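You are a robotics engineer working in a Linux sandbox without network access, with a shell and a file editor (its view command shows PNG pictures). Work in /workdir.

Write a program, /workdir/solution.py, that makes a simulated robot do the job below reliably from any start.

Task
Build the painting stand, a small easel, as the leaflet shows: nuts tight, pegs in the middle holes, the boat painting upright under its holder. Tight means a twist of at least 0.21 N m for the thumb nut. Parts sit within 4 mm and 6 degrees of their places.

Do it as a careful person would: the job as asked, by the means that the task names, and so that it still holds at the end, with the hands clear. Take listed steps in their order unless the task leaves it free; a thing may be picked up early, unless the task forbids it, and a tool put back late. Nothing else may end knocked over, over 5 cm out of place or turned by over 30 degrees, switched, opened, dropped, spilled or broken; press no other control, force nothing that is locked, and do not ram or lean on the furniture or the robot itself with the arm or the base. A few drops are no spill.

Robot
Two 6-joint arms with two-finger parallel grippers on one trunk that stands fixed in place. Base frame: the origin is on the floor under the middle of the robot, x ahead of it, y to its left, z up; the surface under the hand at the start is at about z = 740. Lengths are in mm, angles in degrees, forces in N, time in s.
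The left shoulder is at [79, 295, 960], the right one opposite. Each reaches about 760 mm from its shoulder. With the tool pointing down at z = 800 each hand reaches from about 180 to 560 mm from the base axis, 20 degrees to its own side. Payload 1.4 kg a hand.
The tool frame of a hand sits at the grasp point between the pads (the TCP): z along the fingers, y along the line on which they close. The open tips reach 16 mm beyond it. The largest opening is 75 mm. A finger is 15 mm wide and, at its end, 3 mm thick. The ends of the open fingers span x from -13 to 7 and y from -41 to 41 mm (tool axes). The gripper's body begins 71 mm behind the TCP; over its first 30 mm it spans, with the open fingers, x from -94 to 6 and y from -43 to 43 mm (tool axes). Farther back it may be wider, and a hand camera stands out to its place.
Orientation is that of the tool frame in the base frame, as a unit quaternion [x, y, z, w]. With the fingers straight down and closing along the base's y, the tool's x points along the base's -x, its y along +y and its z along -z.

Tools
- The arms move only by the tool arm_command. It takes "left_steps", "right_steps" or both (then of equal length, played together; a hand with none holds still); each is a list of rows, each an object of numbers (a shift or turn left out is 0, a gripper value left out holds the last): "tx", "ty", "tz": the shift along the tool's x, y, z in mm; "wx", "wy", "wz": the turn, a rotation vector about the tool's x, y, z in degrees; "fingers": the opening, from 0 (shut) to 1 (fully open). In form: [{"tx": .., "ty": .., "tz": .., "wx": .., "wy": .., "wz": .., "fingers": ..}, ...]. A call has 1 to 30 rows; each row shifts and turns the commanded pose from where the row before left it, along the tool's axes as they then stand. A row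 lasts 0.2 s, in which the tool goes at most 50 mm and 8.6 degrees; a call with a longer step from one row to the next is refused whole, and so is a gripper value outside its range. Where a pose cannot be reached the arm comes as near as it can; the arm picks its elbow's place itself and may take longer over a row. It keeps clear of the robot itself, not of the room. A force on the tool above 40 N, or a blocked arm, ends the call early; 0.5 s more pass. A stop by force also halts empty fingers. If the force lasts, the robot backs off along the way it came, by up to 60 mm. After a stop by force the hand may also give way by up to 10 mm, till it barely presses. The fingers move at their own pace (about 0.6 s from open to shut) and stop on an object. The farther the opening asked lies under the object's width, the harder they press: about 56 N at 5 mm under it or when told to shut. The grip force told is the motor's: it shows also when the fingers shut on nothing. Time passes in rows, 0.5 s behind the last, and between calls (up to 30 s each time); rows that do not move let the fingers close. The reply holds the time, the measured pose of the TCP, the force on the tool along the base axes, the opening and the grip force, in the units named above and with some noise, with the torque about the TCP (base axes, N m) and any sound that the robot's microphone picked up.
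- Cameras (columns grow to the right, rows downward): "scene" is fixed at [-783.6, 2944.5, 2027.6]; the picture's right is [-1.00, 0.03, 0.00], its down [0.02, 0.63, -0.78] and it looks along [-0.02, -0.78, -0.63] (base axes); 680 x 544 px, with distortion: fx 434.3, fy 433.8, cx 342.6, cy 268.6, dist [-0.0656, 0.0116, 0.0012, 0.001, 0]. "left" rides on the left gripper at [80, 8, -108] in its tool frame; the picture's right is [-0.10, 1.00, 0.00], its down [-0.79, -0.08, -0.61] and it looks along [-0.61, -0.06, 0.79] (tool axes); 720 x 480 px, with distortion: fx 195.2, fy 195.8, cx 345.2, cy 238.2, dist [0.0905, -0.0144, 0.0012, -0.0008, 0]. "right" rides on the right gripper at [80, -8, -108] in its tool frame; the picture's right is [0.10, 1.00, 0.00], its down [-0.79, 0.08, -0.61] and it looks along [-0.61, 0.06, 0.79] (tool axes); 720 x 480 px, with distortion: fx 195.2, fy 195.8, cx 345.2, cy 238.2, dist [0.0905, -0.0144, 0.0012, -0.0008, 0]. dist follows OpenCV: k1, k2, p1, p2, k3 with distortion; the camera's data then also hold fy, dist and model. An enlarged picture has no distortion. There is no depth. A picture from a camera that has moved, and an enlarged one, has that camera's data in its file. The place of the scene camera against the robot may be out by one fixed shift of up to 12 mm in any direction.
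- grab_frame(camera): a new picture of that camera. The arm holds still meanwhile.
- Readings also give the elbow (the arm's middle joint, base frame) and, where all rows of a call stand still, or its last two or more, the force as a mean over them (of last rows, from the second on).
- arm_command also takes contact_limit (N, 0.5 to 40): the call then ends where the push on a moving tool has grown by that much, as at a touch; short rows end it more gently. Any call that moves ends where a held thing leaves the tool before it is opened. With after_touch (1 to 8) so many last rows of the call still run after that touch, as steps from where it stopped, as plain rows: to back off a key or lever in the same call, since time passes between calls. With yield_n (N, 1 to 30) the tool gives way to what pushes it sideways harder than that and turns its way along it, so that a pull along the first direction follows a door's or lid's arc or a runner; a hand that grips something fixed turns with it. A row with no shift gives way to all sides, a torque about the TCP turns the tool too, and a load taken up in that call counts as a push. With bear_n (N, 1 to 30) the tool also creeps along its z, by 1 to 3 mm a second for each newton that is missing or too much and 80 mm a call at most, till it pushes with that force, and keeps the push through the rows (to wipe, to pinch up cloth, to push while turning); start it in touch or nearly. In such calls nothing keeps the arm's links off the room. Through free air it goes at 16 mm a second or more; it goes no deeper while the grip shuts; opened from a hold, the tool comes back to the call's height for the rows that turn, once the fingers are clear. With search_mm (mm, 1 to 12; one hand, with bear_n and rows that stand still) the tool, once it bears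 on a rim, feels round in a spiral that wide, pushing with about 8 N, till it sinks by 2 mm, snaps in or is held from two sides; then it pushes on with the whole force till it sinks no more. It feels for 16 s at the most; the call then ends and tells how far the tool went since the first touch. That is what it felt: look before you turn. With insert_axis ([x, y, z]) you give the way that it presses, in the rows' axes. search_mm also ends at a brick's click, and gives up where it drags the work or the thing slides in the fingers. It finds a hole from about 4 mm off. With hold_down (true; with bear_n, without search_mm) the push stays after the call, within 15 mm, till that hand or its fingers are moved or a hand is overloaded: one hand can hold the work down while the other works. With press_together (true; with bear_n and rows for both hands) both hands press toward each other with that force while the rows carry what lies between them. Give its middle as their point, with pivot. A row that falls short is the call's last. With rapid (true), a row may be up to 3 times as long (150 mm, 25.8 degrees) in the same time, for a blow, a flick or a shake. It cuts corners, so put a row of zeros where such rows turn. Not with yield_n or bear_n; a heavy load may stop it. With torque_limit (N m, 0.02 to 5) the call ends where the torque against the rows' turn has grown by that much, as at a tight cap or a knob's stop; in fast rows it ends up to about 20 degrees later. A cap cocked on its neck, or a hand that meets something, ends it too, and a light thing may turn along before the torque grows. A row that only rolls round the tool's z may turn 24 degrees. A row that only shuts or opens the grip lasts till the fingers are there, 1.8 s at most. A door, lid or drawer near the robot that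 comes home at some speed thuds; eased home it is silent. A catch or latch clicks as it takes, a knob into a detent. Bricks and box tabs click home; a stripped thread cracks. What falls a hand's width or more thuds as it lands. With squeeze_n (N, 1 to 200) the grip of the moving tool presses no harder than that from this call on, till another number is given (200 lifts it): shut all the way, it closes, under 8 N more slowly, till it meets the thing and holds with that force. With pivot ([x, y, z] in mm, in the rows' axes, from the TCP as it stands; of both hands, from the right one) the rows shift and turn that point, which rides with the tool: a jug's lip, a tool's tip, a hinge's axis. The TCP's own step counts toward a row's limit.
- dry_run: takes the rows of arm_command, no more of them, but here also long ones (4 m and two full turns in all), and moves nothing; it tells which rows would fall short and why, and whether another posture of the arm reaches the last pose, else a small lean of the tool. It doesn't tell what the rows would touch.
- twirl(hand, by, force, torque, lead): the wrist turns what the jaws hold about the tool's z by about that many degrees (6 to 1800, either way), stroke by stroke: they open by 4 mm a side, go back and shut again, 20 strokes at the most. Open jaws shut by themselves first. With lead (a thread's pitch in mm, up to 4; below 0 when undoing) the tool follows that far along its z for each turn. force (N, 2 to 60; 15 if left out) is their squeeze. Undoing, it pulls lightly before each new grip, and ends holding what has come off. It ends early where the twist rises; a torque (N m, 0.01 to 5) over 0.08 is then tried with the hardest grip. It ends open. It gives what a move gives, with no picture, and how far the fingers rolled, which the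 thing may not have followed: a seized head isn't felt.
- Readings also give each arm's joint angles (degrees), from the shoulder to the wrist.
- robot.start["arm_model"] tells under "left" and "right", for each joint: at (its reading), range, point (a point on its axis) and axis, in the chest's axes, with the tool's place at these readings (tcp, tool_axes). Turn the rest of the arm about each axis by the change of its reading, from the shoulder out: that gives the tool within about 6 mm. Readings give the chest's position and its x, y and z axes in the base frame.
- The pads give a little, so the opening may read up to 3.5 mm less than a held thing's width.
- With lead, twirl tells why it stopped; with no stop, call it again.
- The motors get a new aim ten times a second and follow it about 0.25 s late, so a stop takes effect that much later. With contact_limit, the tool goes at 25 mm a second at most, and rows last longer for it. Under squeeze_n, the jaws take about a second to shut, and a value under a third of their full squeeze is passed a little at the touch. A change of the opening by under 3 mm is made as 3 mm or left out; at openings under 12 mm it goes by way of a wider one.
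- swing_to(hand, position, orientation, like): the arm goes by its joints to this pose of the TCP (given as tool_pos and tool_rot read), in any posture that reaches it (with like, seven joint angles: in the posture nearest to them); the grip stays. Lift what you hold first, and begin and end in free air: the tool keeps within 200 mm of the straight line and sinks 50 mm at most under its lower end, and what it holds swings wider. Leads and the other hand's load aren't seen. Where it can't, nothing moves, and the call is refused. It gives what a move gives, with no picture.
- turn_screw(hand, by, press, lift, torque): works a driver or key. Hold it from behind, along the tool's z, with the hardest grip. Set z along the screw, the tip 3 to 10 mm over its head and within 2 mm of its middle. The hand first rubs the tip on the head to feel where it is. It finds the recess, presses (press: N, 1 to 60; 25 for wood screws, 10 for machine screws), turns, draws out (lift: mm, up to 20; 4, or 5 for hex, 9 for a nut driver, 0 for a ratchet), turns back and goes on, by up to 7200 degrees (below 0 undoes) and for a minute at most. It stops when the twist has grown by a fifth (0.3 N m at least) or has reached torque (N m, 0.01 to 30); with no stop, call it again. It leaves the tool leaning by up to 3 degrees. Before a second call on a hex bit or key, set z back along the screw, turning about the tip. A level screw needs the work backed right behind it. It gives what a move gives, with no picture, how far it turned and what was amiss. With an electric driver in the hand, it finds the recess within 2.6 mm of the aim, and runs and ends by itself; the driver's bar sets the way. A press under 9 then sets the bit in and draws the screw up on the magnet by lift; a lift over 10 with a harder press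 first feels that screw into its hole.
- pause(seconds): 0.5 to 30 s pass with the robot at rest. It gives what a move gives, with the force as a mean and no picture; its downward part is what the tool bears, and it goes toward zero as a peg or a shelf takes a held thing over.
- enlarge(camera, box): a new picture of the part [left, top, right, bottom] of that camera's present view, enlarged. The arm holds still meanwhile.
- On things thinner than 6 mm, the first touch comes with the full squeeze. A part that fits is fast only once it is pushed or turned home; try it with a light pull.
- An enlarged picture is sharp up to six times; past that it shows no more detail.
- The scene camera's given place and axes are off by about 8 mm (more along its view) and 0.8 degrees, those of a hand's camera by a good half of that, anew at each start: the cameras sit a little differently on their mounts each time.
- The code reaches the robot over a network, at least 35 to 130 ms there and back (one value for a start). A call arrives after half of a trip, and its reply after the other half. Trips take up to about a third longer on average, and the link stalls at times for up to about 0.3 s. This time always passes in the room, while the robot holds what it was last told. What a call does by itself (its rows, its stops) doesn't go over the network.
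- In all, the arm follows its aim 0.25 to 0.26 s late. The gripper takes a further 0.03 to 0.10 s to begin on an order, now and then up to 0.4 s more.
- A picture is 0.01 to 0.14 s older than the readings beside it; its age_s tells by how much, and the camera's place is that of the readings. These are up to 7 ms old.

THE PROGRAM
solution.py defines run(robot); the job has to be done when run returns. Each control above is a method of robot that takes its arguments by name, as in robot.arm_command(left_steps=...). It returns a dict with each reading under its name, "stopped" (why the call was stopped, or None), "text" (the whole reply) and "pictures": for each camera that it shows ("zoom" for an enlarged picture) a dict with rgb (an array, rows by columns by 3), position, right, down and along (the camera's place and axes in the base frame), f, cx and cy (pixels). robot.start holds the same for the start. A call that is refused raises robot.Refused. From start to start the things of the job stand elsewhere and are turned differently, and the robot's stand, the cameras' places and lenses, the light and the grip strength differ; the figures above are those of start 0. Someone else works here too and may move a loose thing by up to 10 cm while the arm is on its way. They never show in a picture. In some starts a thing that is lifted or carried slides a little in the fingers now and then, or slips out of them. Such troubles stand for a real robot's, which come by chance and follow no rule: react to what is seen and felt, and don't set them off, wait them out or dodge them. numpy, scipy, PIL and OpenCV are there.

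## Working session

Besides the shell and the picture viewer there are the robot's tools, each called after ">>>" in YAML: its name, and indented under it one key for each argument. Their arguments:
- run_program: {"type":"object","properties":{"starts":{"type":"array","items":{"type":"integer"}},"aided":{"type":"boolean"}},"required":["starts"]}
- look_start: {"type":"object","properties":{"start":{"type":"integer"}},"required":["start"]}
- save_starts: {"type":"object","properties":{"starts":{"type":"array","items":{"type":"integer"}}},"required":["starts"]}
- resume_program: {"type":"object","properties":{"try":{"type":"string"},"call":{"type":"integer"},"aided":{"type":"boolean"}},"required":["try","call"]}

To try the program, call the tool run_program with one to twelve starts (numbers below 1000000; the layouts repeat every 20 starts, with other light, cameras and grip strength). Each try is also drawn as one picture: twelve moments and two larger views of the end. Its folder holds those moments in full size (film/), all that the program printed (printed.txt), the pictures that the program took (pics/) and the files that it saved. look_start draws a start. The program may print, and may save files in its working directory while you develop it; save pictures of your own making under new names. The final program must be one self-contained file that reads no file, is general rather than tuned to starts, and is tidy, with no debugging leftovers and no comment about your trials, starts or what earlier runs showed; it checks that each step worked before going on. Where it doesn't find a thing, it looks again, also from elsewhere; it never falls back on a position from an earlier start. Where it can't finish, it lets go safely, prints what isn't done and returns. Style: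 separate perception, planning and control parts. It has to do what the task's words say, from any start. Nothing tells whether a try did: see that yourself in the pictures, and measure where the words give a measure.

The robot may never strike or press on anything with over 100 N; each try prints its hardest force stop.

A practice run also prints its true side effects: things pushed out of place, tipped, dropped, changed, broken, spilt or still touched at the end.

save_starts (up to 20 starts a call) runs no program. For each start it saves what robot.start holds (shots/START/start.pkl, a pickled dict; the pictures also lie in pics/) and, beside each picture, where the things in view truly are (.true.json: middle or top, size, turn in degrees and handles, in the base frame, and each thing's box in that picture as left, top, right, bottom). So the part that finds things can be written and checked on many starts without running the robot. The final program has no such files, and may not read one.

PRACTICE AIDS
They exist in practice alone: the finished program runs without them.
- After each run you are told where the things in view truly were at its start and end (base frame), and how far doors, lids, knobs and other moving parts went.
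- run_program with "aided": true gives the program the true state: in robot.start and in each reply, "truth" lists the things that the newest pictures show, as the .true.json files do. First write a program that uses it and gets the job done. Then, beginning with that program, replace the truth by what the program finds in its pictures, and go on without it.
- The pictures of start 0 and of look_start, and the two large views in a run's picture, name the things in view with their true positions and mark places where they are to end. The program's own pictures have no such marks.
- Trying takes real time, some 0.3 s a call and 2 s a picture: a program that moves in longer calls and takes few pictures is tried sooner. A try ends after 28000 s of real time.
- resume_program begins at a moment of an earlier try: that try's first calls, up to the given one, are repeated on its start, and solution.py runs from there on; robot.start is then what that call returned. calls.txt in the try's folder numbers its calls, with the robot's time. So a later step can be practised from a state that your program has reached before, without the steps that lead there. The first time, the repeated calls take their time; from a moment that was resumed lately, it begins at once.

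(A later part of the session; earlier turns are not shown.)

```bash
cd /workdir && wc -l src/* && cat src/85_build.py src/90_job.py
```

```text
   180 src/10_geometry.py
    87 src/20_kit.py
    92 src/30_arm.py
   135 src/40_view.py
    94 src/42_fit.py
   174 src/44_estimate.py
   116 src/46_find.py
   255 src/50_scene.py
   151 src/60_plan.py
   226 src/62_grasp.py
    41 src/64_steps.py
    71 src/66_spots.py
   179 src/70_hand.py
   234 src/80_skills.py
   382 src/85_build.py
    28 src/90_job.py
  2445 total


# =============================================================================
# Control: fitting the parts to the easel
# =============================================================================

SEATED = 2.5                                      # mm that a part may seem to be out and still be home
SNUG, TIGHT = 0.17, 0.29                          # N m beyond the twist of a free nut


class Builder(Worker):
    def __init__(self, robot):
        super().__init__(robot)
        self.move = None                          # the one that last brought a part to the easel
        self.threaded = False                     # whether that is a nut that has caught its thread

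    @property
    def easel(self):
        return self.scene.named("base")[0]

    def way(self, seat):
        return self.easel.pose[:3, :3] @ seat.way

    def tool_at(self, hand, pose):
        """The tool's pose that has the load at this pose on the easel."""
        return self.easel.pose @ pose @ inv(hand.load.place.pose)

    def offset(self, thing, seat, home):
        """Where a part's tips are from home, in the easel's axes."""
        tip = seat.tips.mean(0)
        return apply(inv(self.easel.pose) @ thing.pose @ inv(home), tip) - tip

    def out(self, thing, seat, home):
        """How far a part is still out of its seat."""
        return self.offset(thing, seat, home) @ seat.way

    def joint(self, thing, seat, out):
        """Points of a part and of the easel near where they meet when it is this far out.
        Both may have given way there since they were last seen."""
        spots = apply(self.easel.pose @ seat.out(out), seat.tips)
        near = []
        for body, mm, degrees in ((self.easel, 1.8, 0.4), (thing, 0.7, 0.2)):
            self.scene.loosen(body, doubt(mm, degrees, inv(body.pose) @ shift(*spots.mean(0))))
            points = apply(body.pose, body.shape.skin)
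            points = points[apart(points, 0, spots, 0) < 70]
            near.append(points[::len(points) // 25 + 1])
        return np.vstack(near)

    def glance(self, hand, thing, seat, out):
        """See a part and the easel from where the hand is. Returns whether both showed."""
        return self.scene.sight(hand.picture_of(self.joint(thing, seat, out)), self.easel, thing)

    def watch(self, hand, thing, seat, out, views):
        """See a part and the easel from several sides. Returns how many of the views showed both."""
        points, ways, seen = self.joint(thing, seat, out), [self.way(seat)], 0
        toward = self.easel.pose[:3, :3] @ (self.rng.normal(0, 0.15), -1, 0.9)
        while seen < views and len(ways) < views + 3:
            shot = self.view(hand, points, toward=toward, distance=max(200.0, np.ptp(seat.tips[:, 0])), unlike=ways)
            if shot is None:
                break
            ways.append(unit(shot.pose[:3, 3] - points.mean(0)))
            seen += self.scene.sight(shot, self.easel, thing)
        return seen

    def look_at(self, hand, thing, seat, out):
        """Find a part on the easel that the hand has let go; a loose one is best seen from the front."""
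        sightings = self.easel.sightings
        seen = seat.loose and self.watch(hand.other, thing, seat, out, 2)
        if not (seen or self.glance(hand, thing, seat, out) or self.watch(hand.other, thing, seat, out, 1)):
            if self.easel.sightings == sightings:
                raise Trouble("the easel is not where it was")
            self.scene.lose(thing)
            raise Trouble(f"the {thing.kind.name} does not show on the easel")

    def set_up(self):
        """Stand the base where both hands can build on it, moving parts aside that are in the way."""
        for _ in range(6):
            (site, *_), (merit, *_) = building_sites(self.scene, self.hands)
            if site_merit(self.scene, self.hands, self.easel.pose[None])[0] > merit - 3:
                return
            blocking = [thing for thing in self.scene.things if thing is not self.easel and beside(site, thing) < CLEAR]
            if not blocking:
                move = self.fetch([self.easel], Goal(site))
                return self.lay_down(move.hand, move.pose)
            if not self.clear_away(blocking[0], site):
                self.drag(blocking[0])
        raise Trouble("there is no room to build")

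    def gather(self):
        """Bring nearer the small parts that the growing easel would put out of easy reach;
        the painting has to make way if it stands too close to one."""
        site, painting = self.easel.pose, self.scene.named("painting")[0]
        easel = [(seat.kind.shape, site @ seat.pose) for seat in SEATS.values()]
        for thing in self.scene.named("nut") + self.scene.named("holder"):
            if Router(self.scene, self.hands, thing, easel).ease() < 0.5 and not self.clear_away(thing, site):
                if np.linalg.norm((painting.middle - thing.middle)[:2]) < 160:
                    self.inspect(painting)
                    self.clear_away(painting, site)
                    self.clear_away(thing, site)

    def line_up(self, hand, seat, home, stages):
        tool = self.tool_at(hand, home)
        hand.glide(tool, apply(inv(tool) @ self.easel.pose, seat.tips), self.way(seat), stages)

    def draw_back(self, hand, seat, home, out):
        """Pull the held part straight back till it is at least this far out."""
        mm = out - self.out(hand.load, seat, home)
        if mm > 4:
            hand.glide(hand.tool(), [PAD], self.way(seat), np.linspace(0, mm, int(mm / 15) + 5)[1:], tries=0)

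    def take_aim(self, hand, seat, home, out):
        """Learn how the held part stands to the easel while it is about this far out."""
        seen = 0
        if seat.twist:
            for angle in (-seat.twist, 0):
                self.line_up(hand, seat, home @ turn(Z, angle), (out + 4,))
                seen += self.glance(hand, hand.load, seat, out)
        else:
            self.glance(hand, hand.load, seat, out)
        if not (seen or self.watch(hand.other, hand.load, seat, out, 2)):
            raise Trouble(f"the {seat.kind.name} and its place cannot be seen together")

    def loosens(self, hand, seat, home):
        """Wiggle a part that is stuck; wider and wider if it is well inside. Returns whether it went on."""
        out = self.out(hand.load, seat, home)
        radii = (3, 5, 7) if out < seat.depths[0] - 6 else (2.5,)
        for radius in () if seat.loose or seat.twist or out < SEATED else radii:
            hand.wiggle(self.way(seat), radius)
            print('    wiggle',radius,self.offset(hand.load,seat,home)@BEAM[:3,:3],round(hand.force@self.way(seat),1)) if VERB[0] else 0
            if self.out(hand.load, seat, home) < out - 2.5:
                return True
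        return False

    def slide_in(self, hand, seat, home, until):
        """Push the part in by short steps, setting it straight anew at each one, till it is only
        this far out or goes no farther under the seat's force."""
        step, force, lag = 3.5, 0, hand.lag
        for _ in range(70):
            out = self.out(hand.load, seat, home)
            if out < until + 0.7:
                break
            ahead = [out - depth for depth in (*seat.depths, 0) if depth < out + 5]
            step = min(step, max(min(ahead, default=0) - 2, 3), max(out - until, 2))
            tip = apply(self.easel.pose @ seat.out(out), seat.tips.mean(0))
            hand.press(self.tool_at(hand, seat.out(out - step) @ home), lag + hand.lean(-force * self.way(seat), tip))
            print('   ',self.offset(hand.load,seat,home)@BEAM[:3,:3],force,hand.force@self.easel.pose[:3,:3]@BEAM[:3,:3]) if VERB[0]>1 else 0
            if out - self.out(hand.load, seat, home) > 0.4 * step + 0.3:
                step, force, lag = min(1.6 * step, 14), max(force - 1, 0), lag if force else hand.lag
            elif force < seat.force:
                step, force = 2, min(force + 2, seat.force)
            elif not self.loosens(hand, seat, home):
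                break

    def push(self, hand, seat, home, until):
        """Slide the part in, and look how far it truly is still out."""
        thing = hand.load
        self.slide_in(hand, seat, home, until)
        hand.relax()
        self.check_hold(hand)
        out = max(self.out(thing, seat, home), seat.depths[-1] / 3)
        self.scene.loosen(self.easel, on_table(self.easel.pose, 2, 1))
        if not self.glance(hand, thing, seat, out):
            self.watch(hand.other, thing, seat, out, 1)
        return self.out(thing, seat, home)

    def insert(self, hand, seat, home):
        """Bring the held part home, by way of each place where it meets the easel.
        It is drawn back and aimed anew only as long as it has not gone in there."""
        out, astray = self.out(hand.load, seat, home), False
        for depth, until in zip(seat.depths, [depth + 10 for depth in seat.depths[1:]] + [seat.thread - 5]):
            for attempt in range(6):
                aim = home
                if out > depth - 5 or astray or seat.loose or seat.twist:
                    self.draw_back(hand, seat, home, depth + 10)
                    self.take_aim(hand, seat, home, depth + 5)
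                    aside = self.rng.normal(0, 0.3 * attempt, 3)
                    aim = shift(*aside - seat.way * (aside @ seat.way)) @ home
                    self.line_up(hand, seat, aim, (depth + 9, depth + 6, depth + 3))
                else:
                    self.watch(hand.other, hand.load, seat, min(out, depth), 2)
                out = self.push(hand, seat, aim, until)
                astray = until < 10 and np.linalg.norm(self.offset(hand.load, seat, home) - max(out, -2) * seat.way) > 6
                print('  pushed',round(out,1),'astray'*int(astray))
                if out > depth + 8:               # it touched sooner than it could have, so it has slid in the fingers
                    hold = inv(hand.tool()) @ shift(*(depth - out) * self.way(seat)) @ hand.load.pose
                    self.scene.put(hand.load, hold, doubt(0, 0), hand)
                    self.scene.loosen(hand.load, in_fingers(hand.load, 5, 3))
                if not astray and out < max(until, seat.thread) + SEATED + 4 * (until > 10) + 2 * seat.loose:
                    break
            else:
                raise Trouble(f"the {seat.kind.name} will not go in")

    def centre(self, hand, seat, home):
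        """Lift and set down again a part that nothing guides sideways, till it is seen to be in the middle."""
        for _ in range(3):
            self.watch(hand.other, hand.load, seat, 0, 2)
            print('  centre',self.offset(hand.load, seat, home)@BEAM[:3,:3])
            if abs(self.offset(hand.load, seat, home)[0]) < 1:
                break
            self.line_up(hand, seat, home, (6, 4, 2))
            self.push(hand, seat, home, -5)

    def nudge(self, hand, seat, pose, mm):
        """Aim the held part this much farther out, and read the push on it at rest."""
        hand.line(self.tool_at(hand, seat.out(self.out(hand.load, seat, pose) + mm) @ pose), rest=2)
        return hand.force @ self.way(seat)

    def gap_under(self, hand, seat):
        """How far the held nut is from the end of its stud as one picture shows it, if the stud may have been lifted."""
        nut, stud = hand.load, frame(X, seat.way, seat.tips[0])
        shot = hand.picture_of(self.joint(nut, seat, seat.thread))
        fit = self.scene.fit(shot, self.easel, doubt((0.5, 0.5, 3), 0.3, stud))
        print('   gap',round(fit.found,2),round((inv(fit.pose @ stud) @ nut.pose)[2, 3],1),round(self.out(nut,seat,seat.pose),1),round(hand.force@self.way(seat)))
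        return (inv(fit.pose @ stud) @ nut.pose)[2, 3] if fit.found > 0.25 else np.nan

    def holds_on(self, hand, seat, pose):
        """Lift the held nut a little. Returns whether its stud came along."""
        self.glance(hand, hand.load, seat, seat.thread)
        gap_before, pressed = self.gap_under(hand, seat), self.out(hand.load, seat, pose)
        for _ in range(7):
            if self.nudge(hand, seat, pose, 2.5) < -18 or self.out(hand.load, seat, pose) > pressed + 4.5:
                break
        return self.gap_under(hand, seat) < gap_before + 2.3

    def catch_thread(self, hand, seat, home):
        """Turn the held nut while pressing it on its stud. Returns whether it then withstands a light pull."""
        for angle in range(0, seat.twist + 1, 15):
            pose = home @ turn(Z, -angle)
            push = self.nudge(hand, seat, pose, -0.3)
            for _ in range(3 if angle < seat.twist else 0):
                if push < seat.force:
                    push = self.nudge(hand, seat, pose, -1.8)
        hand.relax()
        if not self.holds_on(hand, seat, pose):
            self.line_up(hand, seat, pose, (seat.depths[0] + 6,))
            return False
        self.threaded = True
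        hand.relax()
        self.slide_in(hand, seat, pose, seat.thread - 5)
        hand.relax()
        return True

    def start_nut(self, hand, seat, home):
        """Set the held nut on its stud, again and again till it has caught the thread."""
        for _ in range(8):
            if np.linalg.norm(self.offset(hand.load, seat, home) - seat.thread * seat.way) > 4:
                self.insert(hand, seat, home)
            if self.catch_thread(hand, seat, home):
                return
        raise Trouble("the nut does not catch its thread")

    def screw_down(self, hand, seat, nut, home):
        """Run a started nut down stroke by stroke, and tighten it."""
        self.look_at(hand, nut, seat, seat.thread)
        if np.linalg.norm(self.offset(nut, seat, home) - seat.thread / 2 * seat.way) > 8:
            self.threaded = False
            raise Trouble("the nut has not stayed on its stud")
        self.park(hand.other)
        tools = strokes(Space(hand, self.scene.bodies(but=(nut,))), self.easel.pose @ home @ shift(z=1))
        if len(tools) < 6:
            raise Trouble("the nut is out of reach")
        free, open_width = [], hand.opening
        for _ in range(int(440 / len(tools))):
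            self.regrip(hand, tools, open_width, 25)
            stopped = hand.play(hand.solve(tools[1:]), torque_limit=SNUG)
            if stopped and self.tighten(hand, seat, tools, open_width, np.median(free or [0.1])):
                return
            free.append(self.twist(hand, seat))
        raise Trouble("the nut does not get tight")

    def twist(self, hand, seat):
        """The torque in N m against a clockwise turn about a seat's axis."""
        lever = hand.tool()[:3, 3] - apply(self.easel.pose, seat.tips[0])
        return (hand.torque + np.cross(lever / 1000, hand.force)) @ self.way(seat)

    def regrip(self, hand, tools, open_width, squeeze):
        """Open, go back to the start of a stroke, and take hold of the nut again."""
        hand.grip(open_width)
        here = int(np.argmin([gap(hand.tool(), tool)[1] for tool in tools]))
        if max(gap(hand.tool(), tools[here])) > 8:
            hand.line(tools[here])
        hand.play(hand.solve(tools[here::-1]))
        hand.glide(tools[0], [PAD], Z, (0,), within=1.5, tries=1)
        hand.grip(0, squeeze_n=squeeze)
        if abs(hand.width - NUT.size[0]) > 4:
            raise Trouble("the nut is not between the fingers")

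    def tighten(self, hand, seat, tools, open_width, free):
        """Turn on by small steps till the twist is well over what is asked, bearing down so that
        the easel does not turn along. Returns whether it got there."""
        self.regrip(hand, tools, open_width, 200)
        lead, twists = hand.aim - hand.q + hand.lean(-7 * self.way(seat), apply(hand.tool(), PAD)), [0.0, 0.0]
        for tool in (blend(a, b, share / 3) for a, b in zip(tools[:7], tools[1:]) for share in (1, 2, 3)):
            hand.play([hand.solve(tool) + lead] * 3)
            twists.append(self.twist(hand, seat) - free)
            if np.mean(twists[-3:]) > TIGHT:
                break
        print('   twists',round(free,2),np.round(twists,2).tolist())
        hand.relax()
        return np.mean(twists[-3:]) > TIGHT - 0.03

    def sits(self, hand, seat, thing, home):
        """Look at a part that was let go. Returns whether it sits in its place."""
        self.scene.put(thing, self.easel.pose @ home, doubt(2.5, 2, shift(*thing.shape.middle)))
        self.look_at(hand, thing, seat, seat.depths[-1] / 2)
        print('result', thing.kind.name, self.offset(thing,seat,home)@BEAM[:3,:3], to_step(inv(self.easel.pose @ home) @ thing.pose)[3:])
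        offset, out = self.offset(thing, seat, home), self.out(thing, seat, home)
        centred = abs(offset[0]) < 3 and abs(offset[1]) < 5 if seat.loose else np.linalg.norm(offset - out * seat.way) < 7
        return centred and -6 < out < 3 and gap(self.easel.pose @ home, thing.pose)[1] < 7

    def bring_home(self, move, seat):
        """Put the held part in and let it go. One that will not go in is drawn out again."""
        hand, home = move.hand, move.pose
        tools = [self.tool_at(hand, seat.out(out) @ home) for out in (*np.arange(0, seat.depths[0], 60), seat.depths[0] + 12)]
        hand.bound = hand.solve(np.array([*tools, backed(tools[0], 45)]))
        try:
            self.check_hold(hand)
            (self.start_nut if seat.twist else self.insert)(hand, seat, home)
            if seat.kind.name == "painting":
                self.centre(hand, seat, home)
            move.pick = move.tool = inv(move.thing.place.pose)
        except Slipped as slip:
            print("Trouble:", slip)
        except Trouble:
            if not self.threaded:
                self.draw_back(hand, seat, home, seat.depths[0] + 12)
                raise
        self.release(hand)
        if not self.threaded:
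            hand.withdraw()

    def come_with_part(self, seat):
        """Come up to a seat with its part. One that was left on the easel is taken
        up again where it is, unless it needs no more pushing in."""
        move = self.move
        if move and move.thing in self.scene.things and move.thing.aloft:
            self.park(move.hand.other)
            self.scene.put(move.thing, self.easel.pose @ move.pose, doubt(0, 0))
            self.go(move.hand, move.hand.solve(backed(move.thing.pose @ move.pick, 45)), spread(move.width))
            if self.sits(move.hand, seat, move.thing, move.pose):
                self.threaded = bool(seat.twist)
            elif not self.threaded:
                self.seize(move)
        else:
            move = self.fetch(self.scene.named(seat.kind.name), seat.goal(self.easel.pose))
            move.pose = inv(self.easel.pose) @ move.pose @ turn(Z, seat.twist)
            self.move, self.threaded = move, False
            self.go(move.hand, move.hand.solve(self.tool_at(move.hand, shift(*seat.entry) @ move.pose)))
        return move

    def fit(self, seat):
        """Bring a part to its seat and see that it sits there; from then on it is one with the easel."""
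        move = self.come_with_part(seat)
        hand, thing, home = move.hand, move.thing, seat.sag @ (seat.pose if seat.loose else move.pose)
        if hand.load:
            self.bring_home(move, seat)
        if self.threaded:
            try:
                self.screw_down(hand, seat, thing, home)
            finally:
                hand.grip(spread(move.width))
                hand.withdraw()
        hand.bound = ()
        if not self.sits(hand, seat, thing, home) or (seat.twist and not self.threaded):
            raise Trouble(f"the {seat.kind.name} does not sit in its place")
        self.scene.remove(thing)
        self.easel.shape = self.easel.shape.joined(thing.shape, home)

    def recover(self):
        """Empty the hands, make sure of where the easel stands, and find what is lost."""
        self.stand_back()
        for easel in self.scene.named("base"):
            self.inspect(easel)
        while self.scene.lost:
            thing = self.scene.lost[0]
            try:
                self.search(thing)
            except Trouble:
                if not (self.move and thing is self.move.thing):
                    raise
                self.scene.lost.remove(thing)     # not on the table, so it is looked for on the easel once more
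                self.scene.add(thing)


# =============================================================================
# The job
# =============================================================================

def persist(builder, step, remedy, attempts):
    """Do a step, with a remedy after each trouble. Returns whether it got done."""
    for attempt in range(attempts):
        try:
            if attempt or builder.scene.lost:
                remedy()
            step()
            return True
        except (Trouble, builder.robot.Refused) as trouble:
            print("Trouble:", trouble)
    return False


def run(robot):
    builder = Builder(robot)
    steps = [("finding the parts", builder.survey), ("base", builder.set_up), ("laying the parts ready", builder.gather),
             *((name, functools.partial(builder.fit, seat)) for name, seat in SEATS.items())]
    while steps and persist(builder, steps[0][1], builder.recover, 10):
        steps.pop(0)
    if not persist(builder, builder.stand_back, lambda: None, 3):
        print("The hands could not be brought clear.")
    print("Not done: " + ", ".join(name for name, _ in steps) if steps else "The stand is built.")
```

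```bash
cd /workdir && cat src/70_hand.py src/80_skills.py
```

```text
# =============================================================================
# Control: moving one hand
# =============================================================================

FIELD = np.array([(110.0, 0.0), (590.0, 400.0)])  # the part of a hand camera's picture that is of use


class Trouble(Exception):
    """A step cannot be finished as things stand."""


class Slipped(Trouble):
    """The load has left the fingers."""


def read_pose(position, quaternion):
    pose = shift(*position)
    pose[:3, :3] = Rotation.from_quat(quaternion).as_matrix()
    return pose


def camera_pose(picture):
    return frame(picture["right"], picture["along"], picture["position"])


def eased(count):
    share = np.arange(1, count + 1) / count
    return share * share * (3 - 2 * share)


class Hand(Arm):
    """An arm that can be moved. q is the posture that it reads, aim the one that it was told."""

    LAG = 0.6                                     # degrees that friction leaves between the two
    STIFFNESS = np.repeat((1.4, 0.175), 3)        # N m for a degree between the two

    def __init__(self, robot, name, at_rest):
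        picture = robot.grab_frame(camera=name)["pictures"][name]
        tool = read_pose(at_rest[name + "_tool_pos"], at_rest[name + "_tool_rot"])
        super().__init__(SIDE[name], inv(tool) @ camera_pose(picture))
        self.robot, self.name, self.lens = robot, name, View(picture, None)
        self.other, self.load, self.bound = None, None, ()
        self.read(at_rest)
        self.aim, self.opening, self.span, self.slipped = self.q, self.width, 0.0, False

    def read(self, reply):
        self.q = joints(self.side, read_pose(reply[self.name + "_tool_pos"], reply[self.name + "_tool_rot"]))
        self.width = reply[self.name + "_grip_width"]
        self.force = np.array(reply.get(self.name + "_mean force", reply[self.name + "_wrist_force"]))
        self.torque = np.array(reply[self.name + "_wrist_torque"])

    @property
    def holds(self):
        return self.load is not None and not self.slipped and self.width > self.span - 3

    @property
    def lag(self):
        """The part of the aim's lead that only overcomes friction."""
        return np.clip(self.aim - self.q, -self.LAG, self.LAG)

    def lean(self, force, point):
        """The lead at which the soft joints exert just this force, through this point."""
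        screws = self.slopes(self.q)[:, :6].T
        speeds = screws[:, :3] + np.cross(np.radians(screws[:, 3:]), point)
        return np.degrees(speeds @ force) / 1000 / self.STIFFNESS

    def rows(self, postures):
        poses = links(self.side, np.array([self.aim, *postures]))[-1]
        return [dict(zip(("tx", "ty", "tz", "wx", "wy", "wz"), to_step(step).tolist()))
                for step in inv(poses[:-1]) @ poses[1:]]

    def command(self, rows, **options):
        reply = self.robot.arm_command(**{self.name + "_steps": rows}, **options)
        self.read(reply)
        self.other.read(reply)
        return reply

    def play(self, postures, opening=None, **options):
        """Aim at these postures, one a row. Returns why that was stopped, or None."""
        for first in range(0, len(postures), 30):
            part = postures[first:first + 30]
            rows = self.rows(part)
            if opening is not None:
                self.opening, rows[0]["fingers"] = opening, float(np.clip(opening / WIDEST, 0, 1))
            stopped = self.command(rows, **options)["stopped"]
            self.aim = self.q if stopped else part[-1]
            if stopped and self.load and "left the tool" in stopped:
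                self.slipped = True
                raise Slipped(f"the {self.load.kind.name} has slipped out of the fingers")
            if stopped:
                return stopped
        return None

    def sweep(self, start, end):
        """The postures, one a row, of a smooth move by the joints."""
        poses = links(self.side, np.linspace(start, end, 9))[-1]
        rows = 8 * max(max(mm / 44, degrees / 7.8) for mm, degrees in map(gap, poses[:-1], poses[1:]))
        return start + np.outer(eased(math.ceil(1.5 * max(rows, np.abs(end - start).max() / 11)) + 1), end - start)

    def travel(self, path, opening=None):
        """Go through free air by these postures."""
        corners = [self.aim, *path]
        stopped = self.play(np.vstack([self.sweep(a, b) for a, b in zip(corners, corners[1:])]), opening)
        self.aim = self.q + self.lag
        return stopped

    def line(self, tool, stride=12.0, rest=0, roughly=False):
        """Go straight to a true pose, by at most stride mm a row, and rest there for some rows;
        roughly is only as near to it as the joints allow."""
        start = self.tool()
        mm, degrees = gap(start, tool)
        count = math.ceil(1.5 * max(mm / stride, degrees / 6)) + (mm > 4)
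        way = self.solve(np.array([blend(start, tool, share) for share in [*eased(max(count, 1)), *[1] * rest]]))
        if leeway(way).min() < 0 and not roughly:
            raise Trouble(f"the {self.name} hand cannot reach there")
        return self.play(np.clip(way, *LIMITS) + self.aim - self.q)

    def withdraw(self):
        """Draw the open fingers back from what lies between them."""
        self.line(backed(self.tool(), 45), roughly=True)

    def press(self, tool, lead):
        """Aim beyond a true pose near by, by this lead of the joints."""
        aim = self.solve(tool) + lead
        if leeway(aim) < 0:
            raise Trouble(f"the {self.name} hand cannot reach there")
        self.play([*self.sweep(self.aim, aim), aim])

    def miss(self, tool, points, way=np.zeros(3)):
        """How far these points of the tool are off from where a true pose has them, across a way."""
        off = apply(self.tool(), points) - apply(tool, points)
        return np.linalg.norm(off - np.outer(off @ way, way), axis=1).max()

    def glide(self, tool, points, way, stages, within=0.6, tries=6):
        """Come up to a true pose against a way, stopping at these distances from it, so that friction
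        stays on one side of the joints; then nudge the hand till these points of it are in line."""
        for out in stages:
            self.line(shift(*way * out) @ tool)
        for _ in range(tries):
            if self.miss(tool, points, way) < within:
                break
            self.line(blend(self.tool(), shift(*way * stages[-1]) @ tool, 0.7))

    def wiggle(self, way, radius):
        """Keep pushing, and go twice round a circle across a way, with a little twist about it."""
        tool, phase = self.tool(), np.linspace(0, 4 * np.pi, 21)[1:]
        size = radius * np.minimum(1, 2 * np.sin(phase / 4))
        circle = shift(size * np.cos(phase), size * np.sin(phase)) @ turn(Z, 0.4 * size * np.sin(1.5 * phase))
        self.play(self.solve(about(frame(np.roll(way, 1), way, apply(tool, PAD)), circle) @ tool) + self.aim - self.q)

    def relax(self):
        """Stop pushing on whatever is touched."""
        lead = self.aim - self.q
        self.play(self.sweep(self.aim, self.aim - lead + np.clip(lead, -0.3, 0.3)))

    def grip(self, opening, **options):
        return self.play([self.aim] * 2, opening, **options)

    def pinch(self, tool, squeeze):
        """Go in to a true pose from just before it, and shut the fingers there."""
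        self.glide(tool, [PAD], unit(Z - tool[:3, 2]), (18, 5, 0), within=1.0, tries=2)
        self.grip(0, squeeze_n=squeeze)

    def picture(self, box):
        """An enlarged picture, placed by what is known of the arm's errors."""
        picture = self.robot.enlarge(camera=self.name, box=[float(edge) for edge in box])["pictures"]["zoom"]
        self.q = joints(self.side, camera_pose(picture) @ inv(self.seat))
        return Shot(picture, self, (self, self.other))

    def picture_of(self, points, border=15.0):
        """An enlarged picture of what lies this near to these points."""
        self.lens.pose = self.tool() @ self.mount()
        pixels = self.lens.project(np.vstack([points + border * way for way in (X, Y, Z, -X, -Y, -Z)]))
        pixels = np.clip(pixels, *FIELD)
        size = np.maximum(np.ptp(pixels, axis=0), (150, 110))
        middle = np.clip((pixels.min(0) + pixels.max(0)) / 2, FIELD[0] + size / 2, FIELD[1] - size / 2)
        return self.picture(np.r_[middle - size / 2, middle + size / 2])


# =============================================================================
# Control: looking, taking and laying down
# =============================================================================

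FINGER_BOX, WIDE_BOX = (200, 170, 490, 330), (130, 0, 570, 290)
PARKED = ((270, 400, 1000), 8, 0)
SURVEY = [PARKED, ((420, 380, 1050), 0, 27), ((400, 130, 1050), -12, 25), ((290, 110, 1015), -22, 14), ((260, 170, 1000), -8, -2)]
PATCHES = [np.array((x, y)) for x in (270, 460, 640) for y in range(-480, 481, 240)]


def stance(hand, position, yaw, pitch):
    """The posture for a tool pose that is given for the left hand, mirrored for the right one."""
    return joints(hand.side, tool_pose(np.multiply(position, (1, hand.side, 1)), hand.side * yaw, pitch))


class Worker:
    """Both hands, with what they know of the table."""

    def __init__(self, robot):
        self.robot = robot
        at_rest = robot.pause(seconds=1.0)
        self.hands = [Hand(robot, name, at_rest) for name in SIDE]
        self.hands[0].other, self.hands[1].other = self.hands[::-1]
        self.scene = Scene(self.hands)
        self.rng = np.random.default_rng(0)

    def space(self, hand):
        return Space(hand, self.scene.obstacles(but=(hand.load,)), load_points(hand))

    def go(self, hand, q, opening=None):
        """Bring a hand to a posture round all that is known; the other one makes way if it has to."""
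        q, narrow = reachable(q), min(hand.width, WIDEST if opening is None else opening)
        if Space(hand, []).room(q, narrow)[0] < MARGIN and hand.other.load is None:
            self.park(hand.other)
        path = self.space(hand).path(hand.q, q, narrow, self.rng)
        if path is None:
            raise Trouble(f"the {hand.name} hand has no free way")
        if hand.travel(path, opening if opening == narrow else None):
            raise Trouble(f"the {hand.name} hand met something on its way")
        if opening is not None and opening > narrow:
            hand.grip(opening)

    def park(self, hand):
        q = stance(hand, *PARKED)
        if np.abs(q - hand.q).max() > 3:
            path = self.space(hand).path(hand.q, q, hand.width, self.rng)
            if path is None or hand.travel(path):
                raise Trouble(f"the {hand.name} hand cannot get clear")

    def survey(self):
        """Look the table over from well above it; find the kit and learn the arms' errors."""
        for hand in self.hands:
            self.scene.see_fingers(hand.picture(FINGER_BOX))
        for hand in sorted(self.hands, key=lambda hand: -abs(hand.tool()[1, 3])):
            hand.travel([stance(hand, *PARKED)])
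        shots = []
        for aside in ((0, 0, 0), (-30, 50, 0), (10, -50, 0)):
            for hand in self.hands:
                for position, yaw, pitch in SURVEY:
                    hand.travel([stance(hand, np.add(position, aside), yaw, pitch)])
                    shots.append(hand.picture(WIDE_BOX))
                hand.travel([stance(hand, *PARKED)])
            if self.scene.find_base(shots):
                return self.scene.find_rest(shots)
        raise Trouble("the base is not to be seen")

    def view(self, hand, points, **wishes):
        """Go where the hand's camera sees these points, and take a picture."""
        blinds = [*self.scene.bodies(), (TRUNK, hand.stand())] + [(shape, hand.other.tool()) for shape in gripper(round(hand.other.width))]
        space = self.space(hand)
        for q in space.viewpoints(points, blinds=blinds, **wishes)[:4]:
            path = space.path(hand.q, q, hand.width, self.rng)
            if path is not None:
                if hand.travel(path):
                    raise Trouble(f"the {hand.name} hand met something on its way")
                return hand.picture_of(points, 35)
        return None

    def search(self, thing):
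        """Look for a lost thing from new viewpoints: where it was last, and then all over the table."""
        last, shots = thing.middle[:2], []
        for spot in [last, last, *sorted(PATCHES, key=lambda spot: np.linalg.norm(spot - last))]:
            hand, middle = self.hands[int(spot[1] < 0)], np.r_[spot, TABLE + 5]
            self.park(hand.other)
            shot = self.view(hand, middle + ring(70 + thing.shape.size.max() / 3, 8), distance=290 + 0.7 * thing.height,
                             unlike=[unit(shot.pose[:3, 3] - middle) for shot in shots[-1:]])
            if shot:
                shot.blinds = [(tall.shape, tall.pose) for tall in self.scene.things if tall.height]
                shots.append(shot)
                if len(shots) > 1 and self.scene.find_lost(thing, shots):
                    return
        raise Trouble(f"the {thing.kind.name} is not to be found")

    def inspect(self, thing):
        """Look at a tall thing from the front, and search for it if it does not show."""
        hand = self.hands[int(thing.middle[1] < 0)]
        self.park(hand.other)
        self.scene.loosen(thing, on_table(thing.pose, 4, 2))
        shot = self.view(hand, thing.corners[::len(thing.corners) // 30 + 1], toward=thing.pose[:3, :3] @ (0, -0.7, 1),
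                         distance=130 + thing.shape.size.max())
        if shot and not self.scene.sight(shot, thing):
            self.scene.lose(thing)
            self.search(thing)

    def confirm(self, hand, thing):
        """Make sure that a thing lies on the table where it is believed to, unless the robot itself hides it."""
        shot = hand.picture_of(thing.corners)
        if len(Outline(shot, thing.shape, thing.pose, shot.robot).pixels) < 30:
            return
        self.scene.loosen(thing, doubt((2.5, 2.5, 1), (0.3, 0.3, 2), inv(thing.pose) @ shift(*thing.middle)))
        if not (self.scene.sight(shot, thing) and self.scene.lies_there(shot, thing)):
            self.scene.lose(thing)
            raise Trouble(f"the {thing.kind.name} is not where it was")

    def seize(self, move):
        """Go in from just before a thing, and shut the fingers on it."""
        hand, thing = move.hand, move.thing
        tool = thing.pose @ move.pick
        hand.pinch(tool, 200)
        if not -5 < hand.width - move.width < 3:
            hand.grip(move.opening)
            hand.withdraw()
            raise Trouble(f"the grip on the {thing.kind.name} is amiss")
        slid = (inv(tool) @ hand.tool())[:3, 3] * (1, 0, 1)
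        hold = inv(move.tool @ shift(*slid))
        self.scene.put(thing, hold, doubt((1.2, 0.4, 1.2), (1, 2, 1), inv(hold) @ shift(*PAD)), hand)
        hand.load, hand.span, hand.slipped = thing, hand.width, False

    def come_up(self, move):
        """Bring the open fingers before a thing, and see that it is there."""
        self.park(move.hand.other)
        self.go(move.hand, move.hand.solve(backed(move.thing.pose @ move.pick, 45)), move.opening)
        self.confirm(move.hand, move.thing)

    def take(self, move):
        hand = move.hand
        self.come_up(move)
        self.seize(move)
        hand.line(raised(hand.tool(), 45), roughly=True)
        self.check_hold(hand)

    def check_hold(self, hand):
        """Make sure that the load is still held, and see how it sits in the fingers."""
        thing = hand.load
        if not hand.holds:
            raise Slipped(f"the {thing.kind.name} has slipped out of the fingers")
        self.scene.loosen(thing, in_fingers(thing, 2.5, 3))
        return self.scene.sight(hand.picture_of(thing.corners), thing)

    def release(self, hand, wider=11):
        """Open the fingers; the load stays where it is believed to be."""
        thing = hand.load
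        self.scene.put(thing, thing.pose, doubt(2.5, 2.5, shift(*thing.shape.middle)))
        hand.load = None
        hand.grip(min(hand.span + wider, WIDEST))

    def lay_down(self, hand, pose):
        thing = hand.load
        self.go(hand, hand.solve(raised(pose, 40) @ inv(thing.place.pose)))
        self.check_hold(hand)
        tool = pose @ inv(thing.place.pose)
        hand.glide(tool, [PAD], Z, (15, 6), tries=0)
        hand.line(raised(tool, -2), 4)
        hand.relax()
        self.release(hand, 16)
        hand.withdraw()
        self.scene.put(thing, pose, on_table(pose, 3, 3))
        self.confirm(hand, thing)

    def put_away(self, hand):
        """Lay the load down on any free spot, whichever way up the grasp allows."""
        thing = hand.load
        space = Space(hand, self.scene.bodies(but=(thing,)), other=False)
        for rest in thing.kind.rests[thing.kind.raised:]:
            poses = [pose @ same for pose, _ in stops_for(self.scene, thing, rest) for same in thing.kind.alike]
            (merit,), (best,) = Goal(poses).merit(space, inv(thing.place.pose)[None], [hand.span])
            if np.isfinite(merit):
                return self.lay_down(hand, poses[best])
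        raise Trouble(f"there is no spot for the {thing.kind.name}")

    def clear_away(self, thing, site):
        """Lay a thing down on a handy spot off the building site. Returns whether there is a grasp for that."""
        move = move_aside(self.scene, self.hands, thing, site)
        if np.isfinite(move.merit):
            self.take(move)
            self.lay_down(move.hand, move.pose)
        return np.isfinite(move.merit)

    def drag(self, thing):
        """Draw a thing along the table to where it is easier to take, and find it again."""
        plan = drags(self.scene, self.hands, thing)
        if plan is None:
            raise Trouble(f"no grasp brings the {thing.kind.name} to its place")
        move, way = plan
        hand = move.hand
        self.come_up(move)
        hand.pinch(thing.pose @ move.pick, 12)
        hand.glide(shift(*way) @ thing.pose @ move.pick, [PAD], -unit(way), (45, 30, 15, 0), tries=0)
        hand.grip(move.opening)
        hand.withdraw()
        self.scene.put(thing, shift(*way) @ thing.pose, doubt(0, 0))
        self.scene.lose(thing)
        self.search(thing)

    def fetch(self, things, goal):
        """Take one of these things so that it can be brought to the goal. If need be,
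        it is first drawn nearer or laid down once more. Returns the move that is under way."""
        for _ in range(6):
            if things[0].kind.name == "painting":
                self.inspect(things[0])
            move = next_move(self.scene, self.hands, things, goal)
            if np.isfinite(move.merit):
                self.take(move)
                if move.last:
                    return move
                self.lay_down(move.hand, move.pose)
                things = [move.thing]
            else:
                self.drag(min(things, key=lambda thing: thing.middle[0]))
        raise Trouble(f"no grasp brings the {things[0].kind.name} to its place")

    def stand_back(self):
        """Empty the hands and bring them clear."""
        for hand in self.hands:
            hand.relax()
            hand.bound = ()
            if hand.holds:
                self.put_away(hand)
            elif hand.load:
                self.scene.lose(hand.load)
                hand.load = None
            self.park(hand)
```

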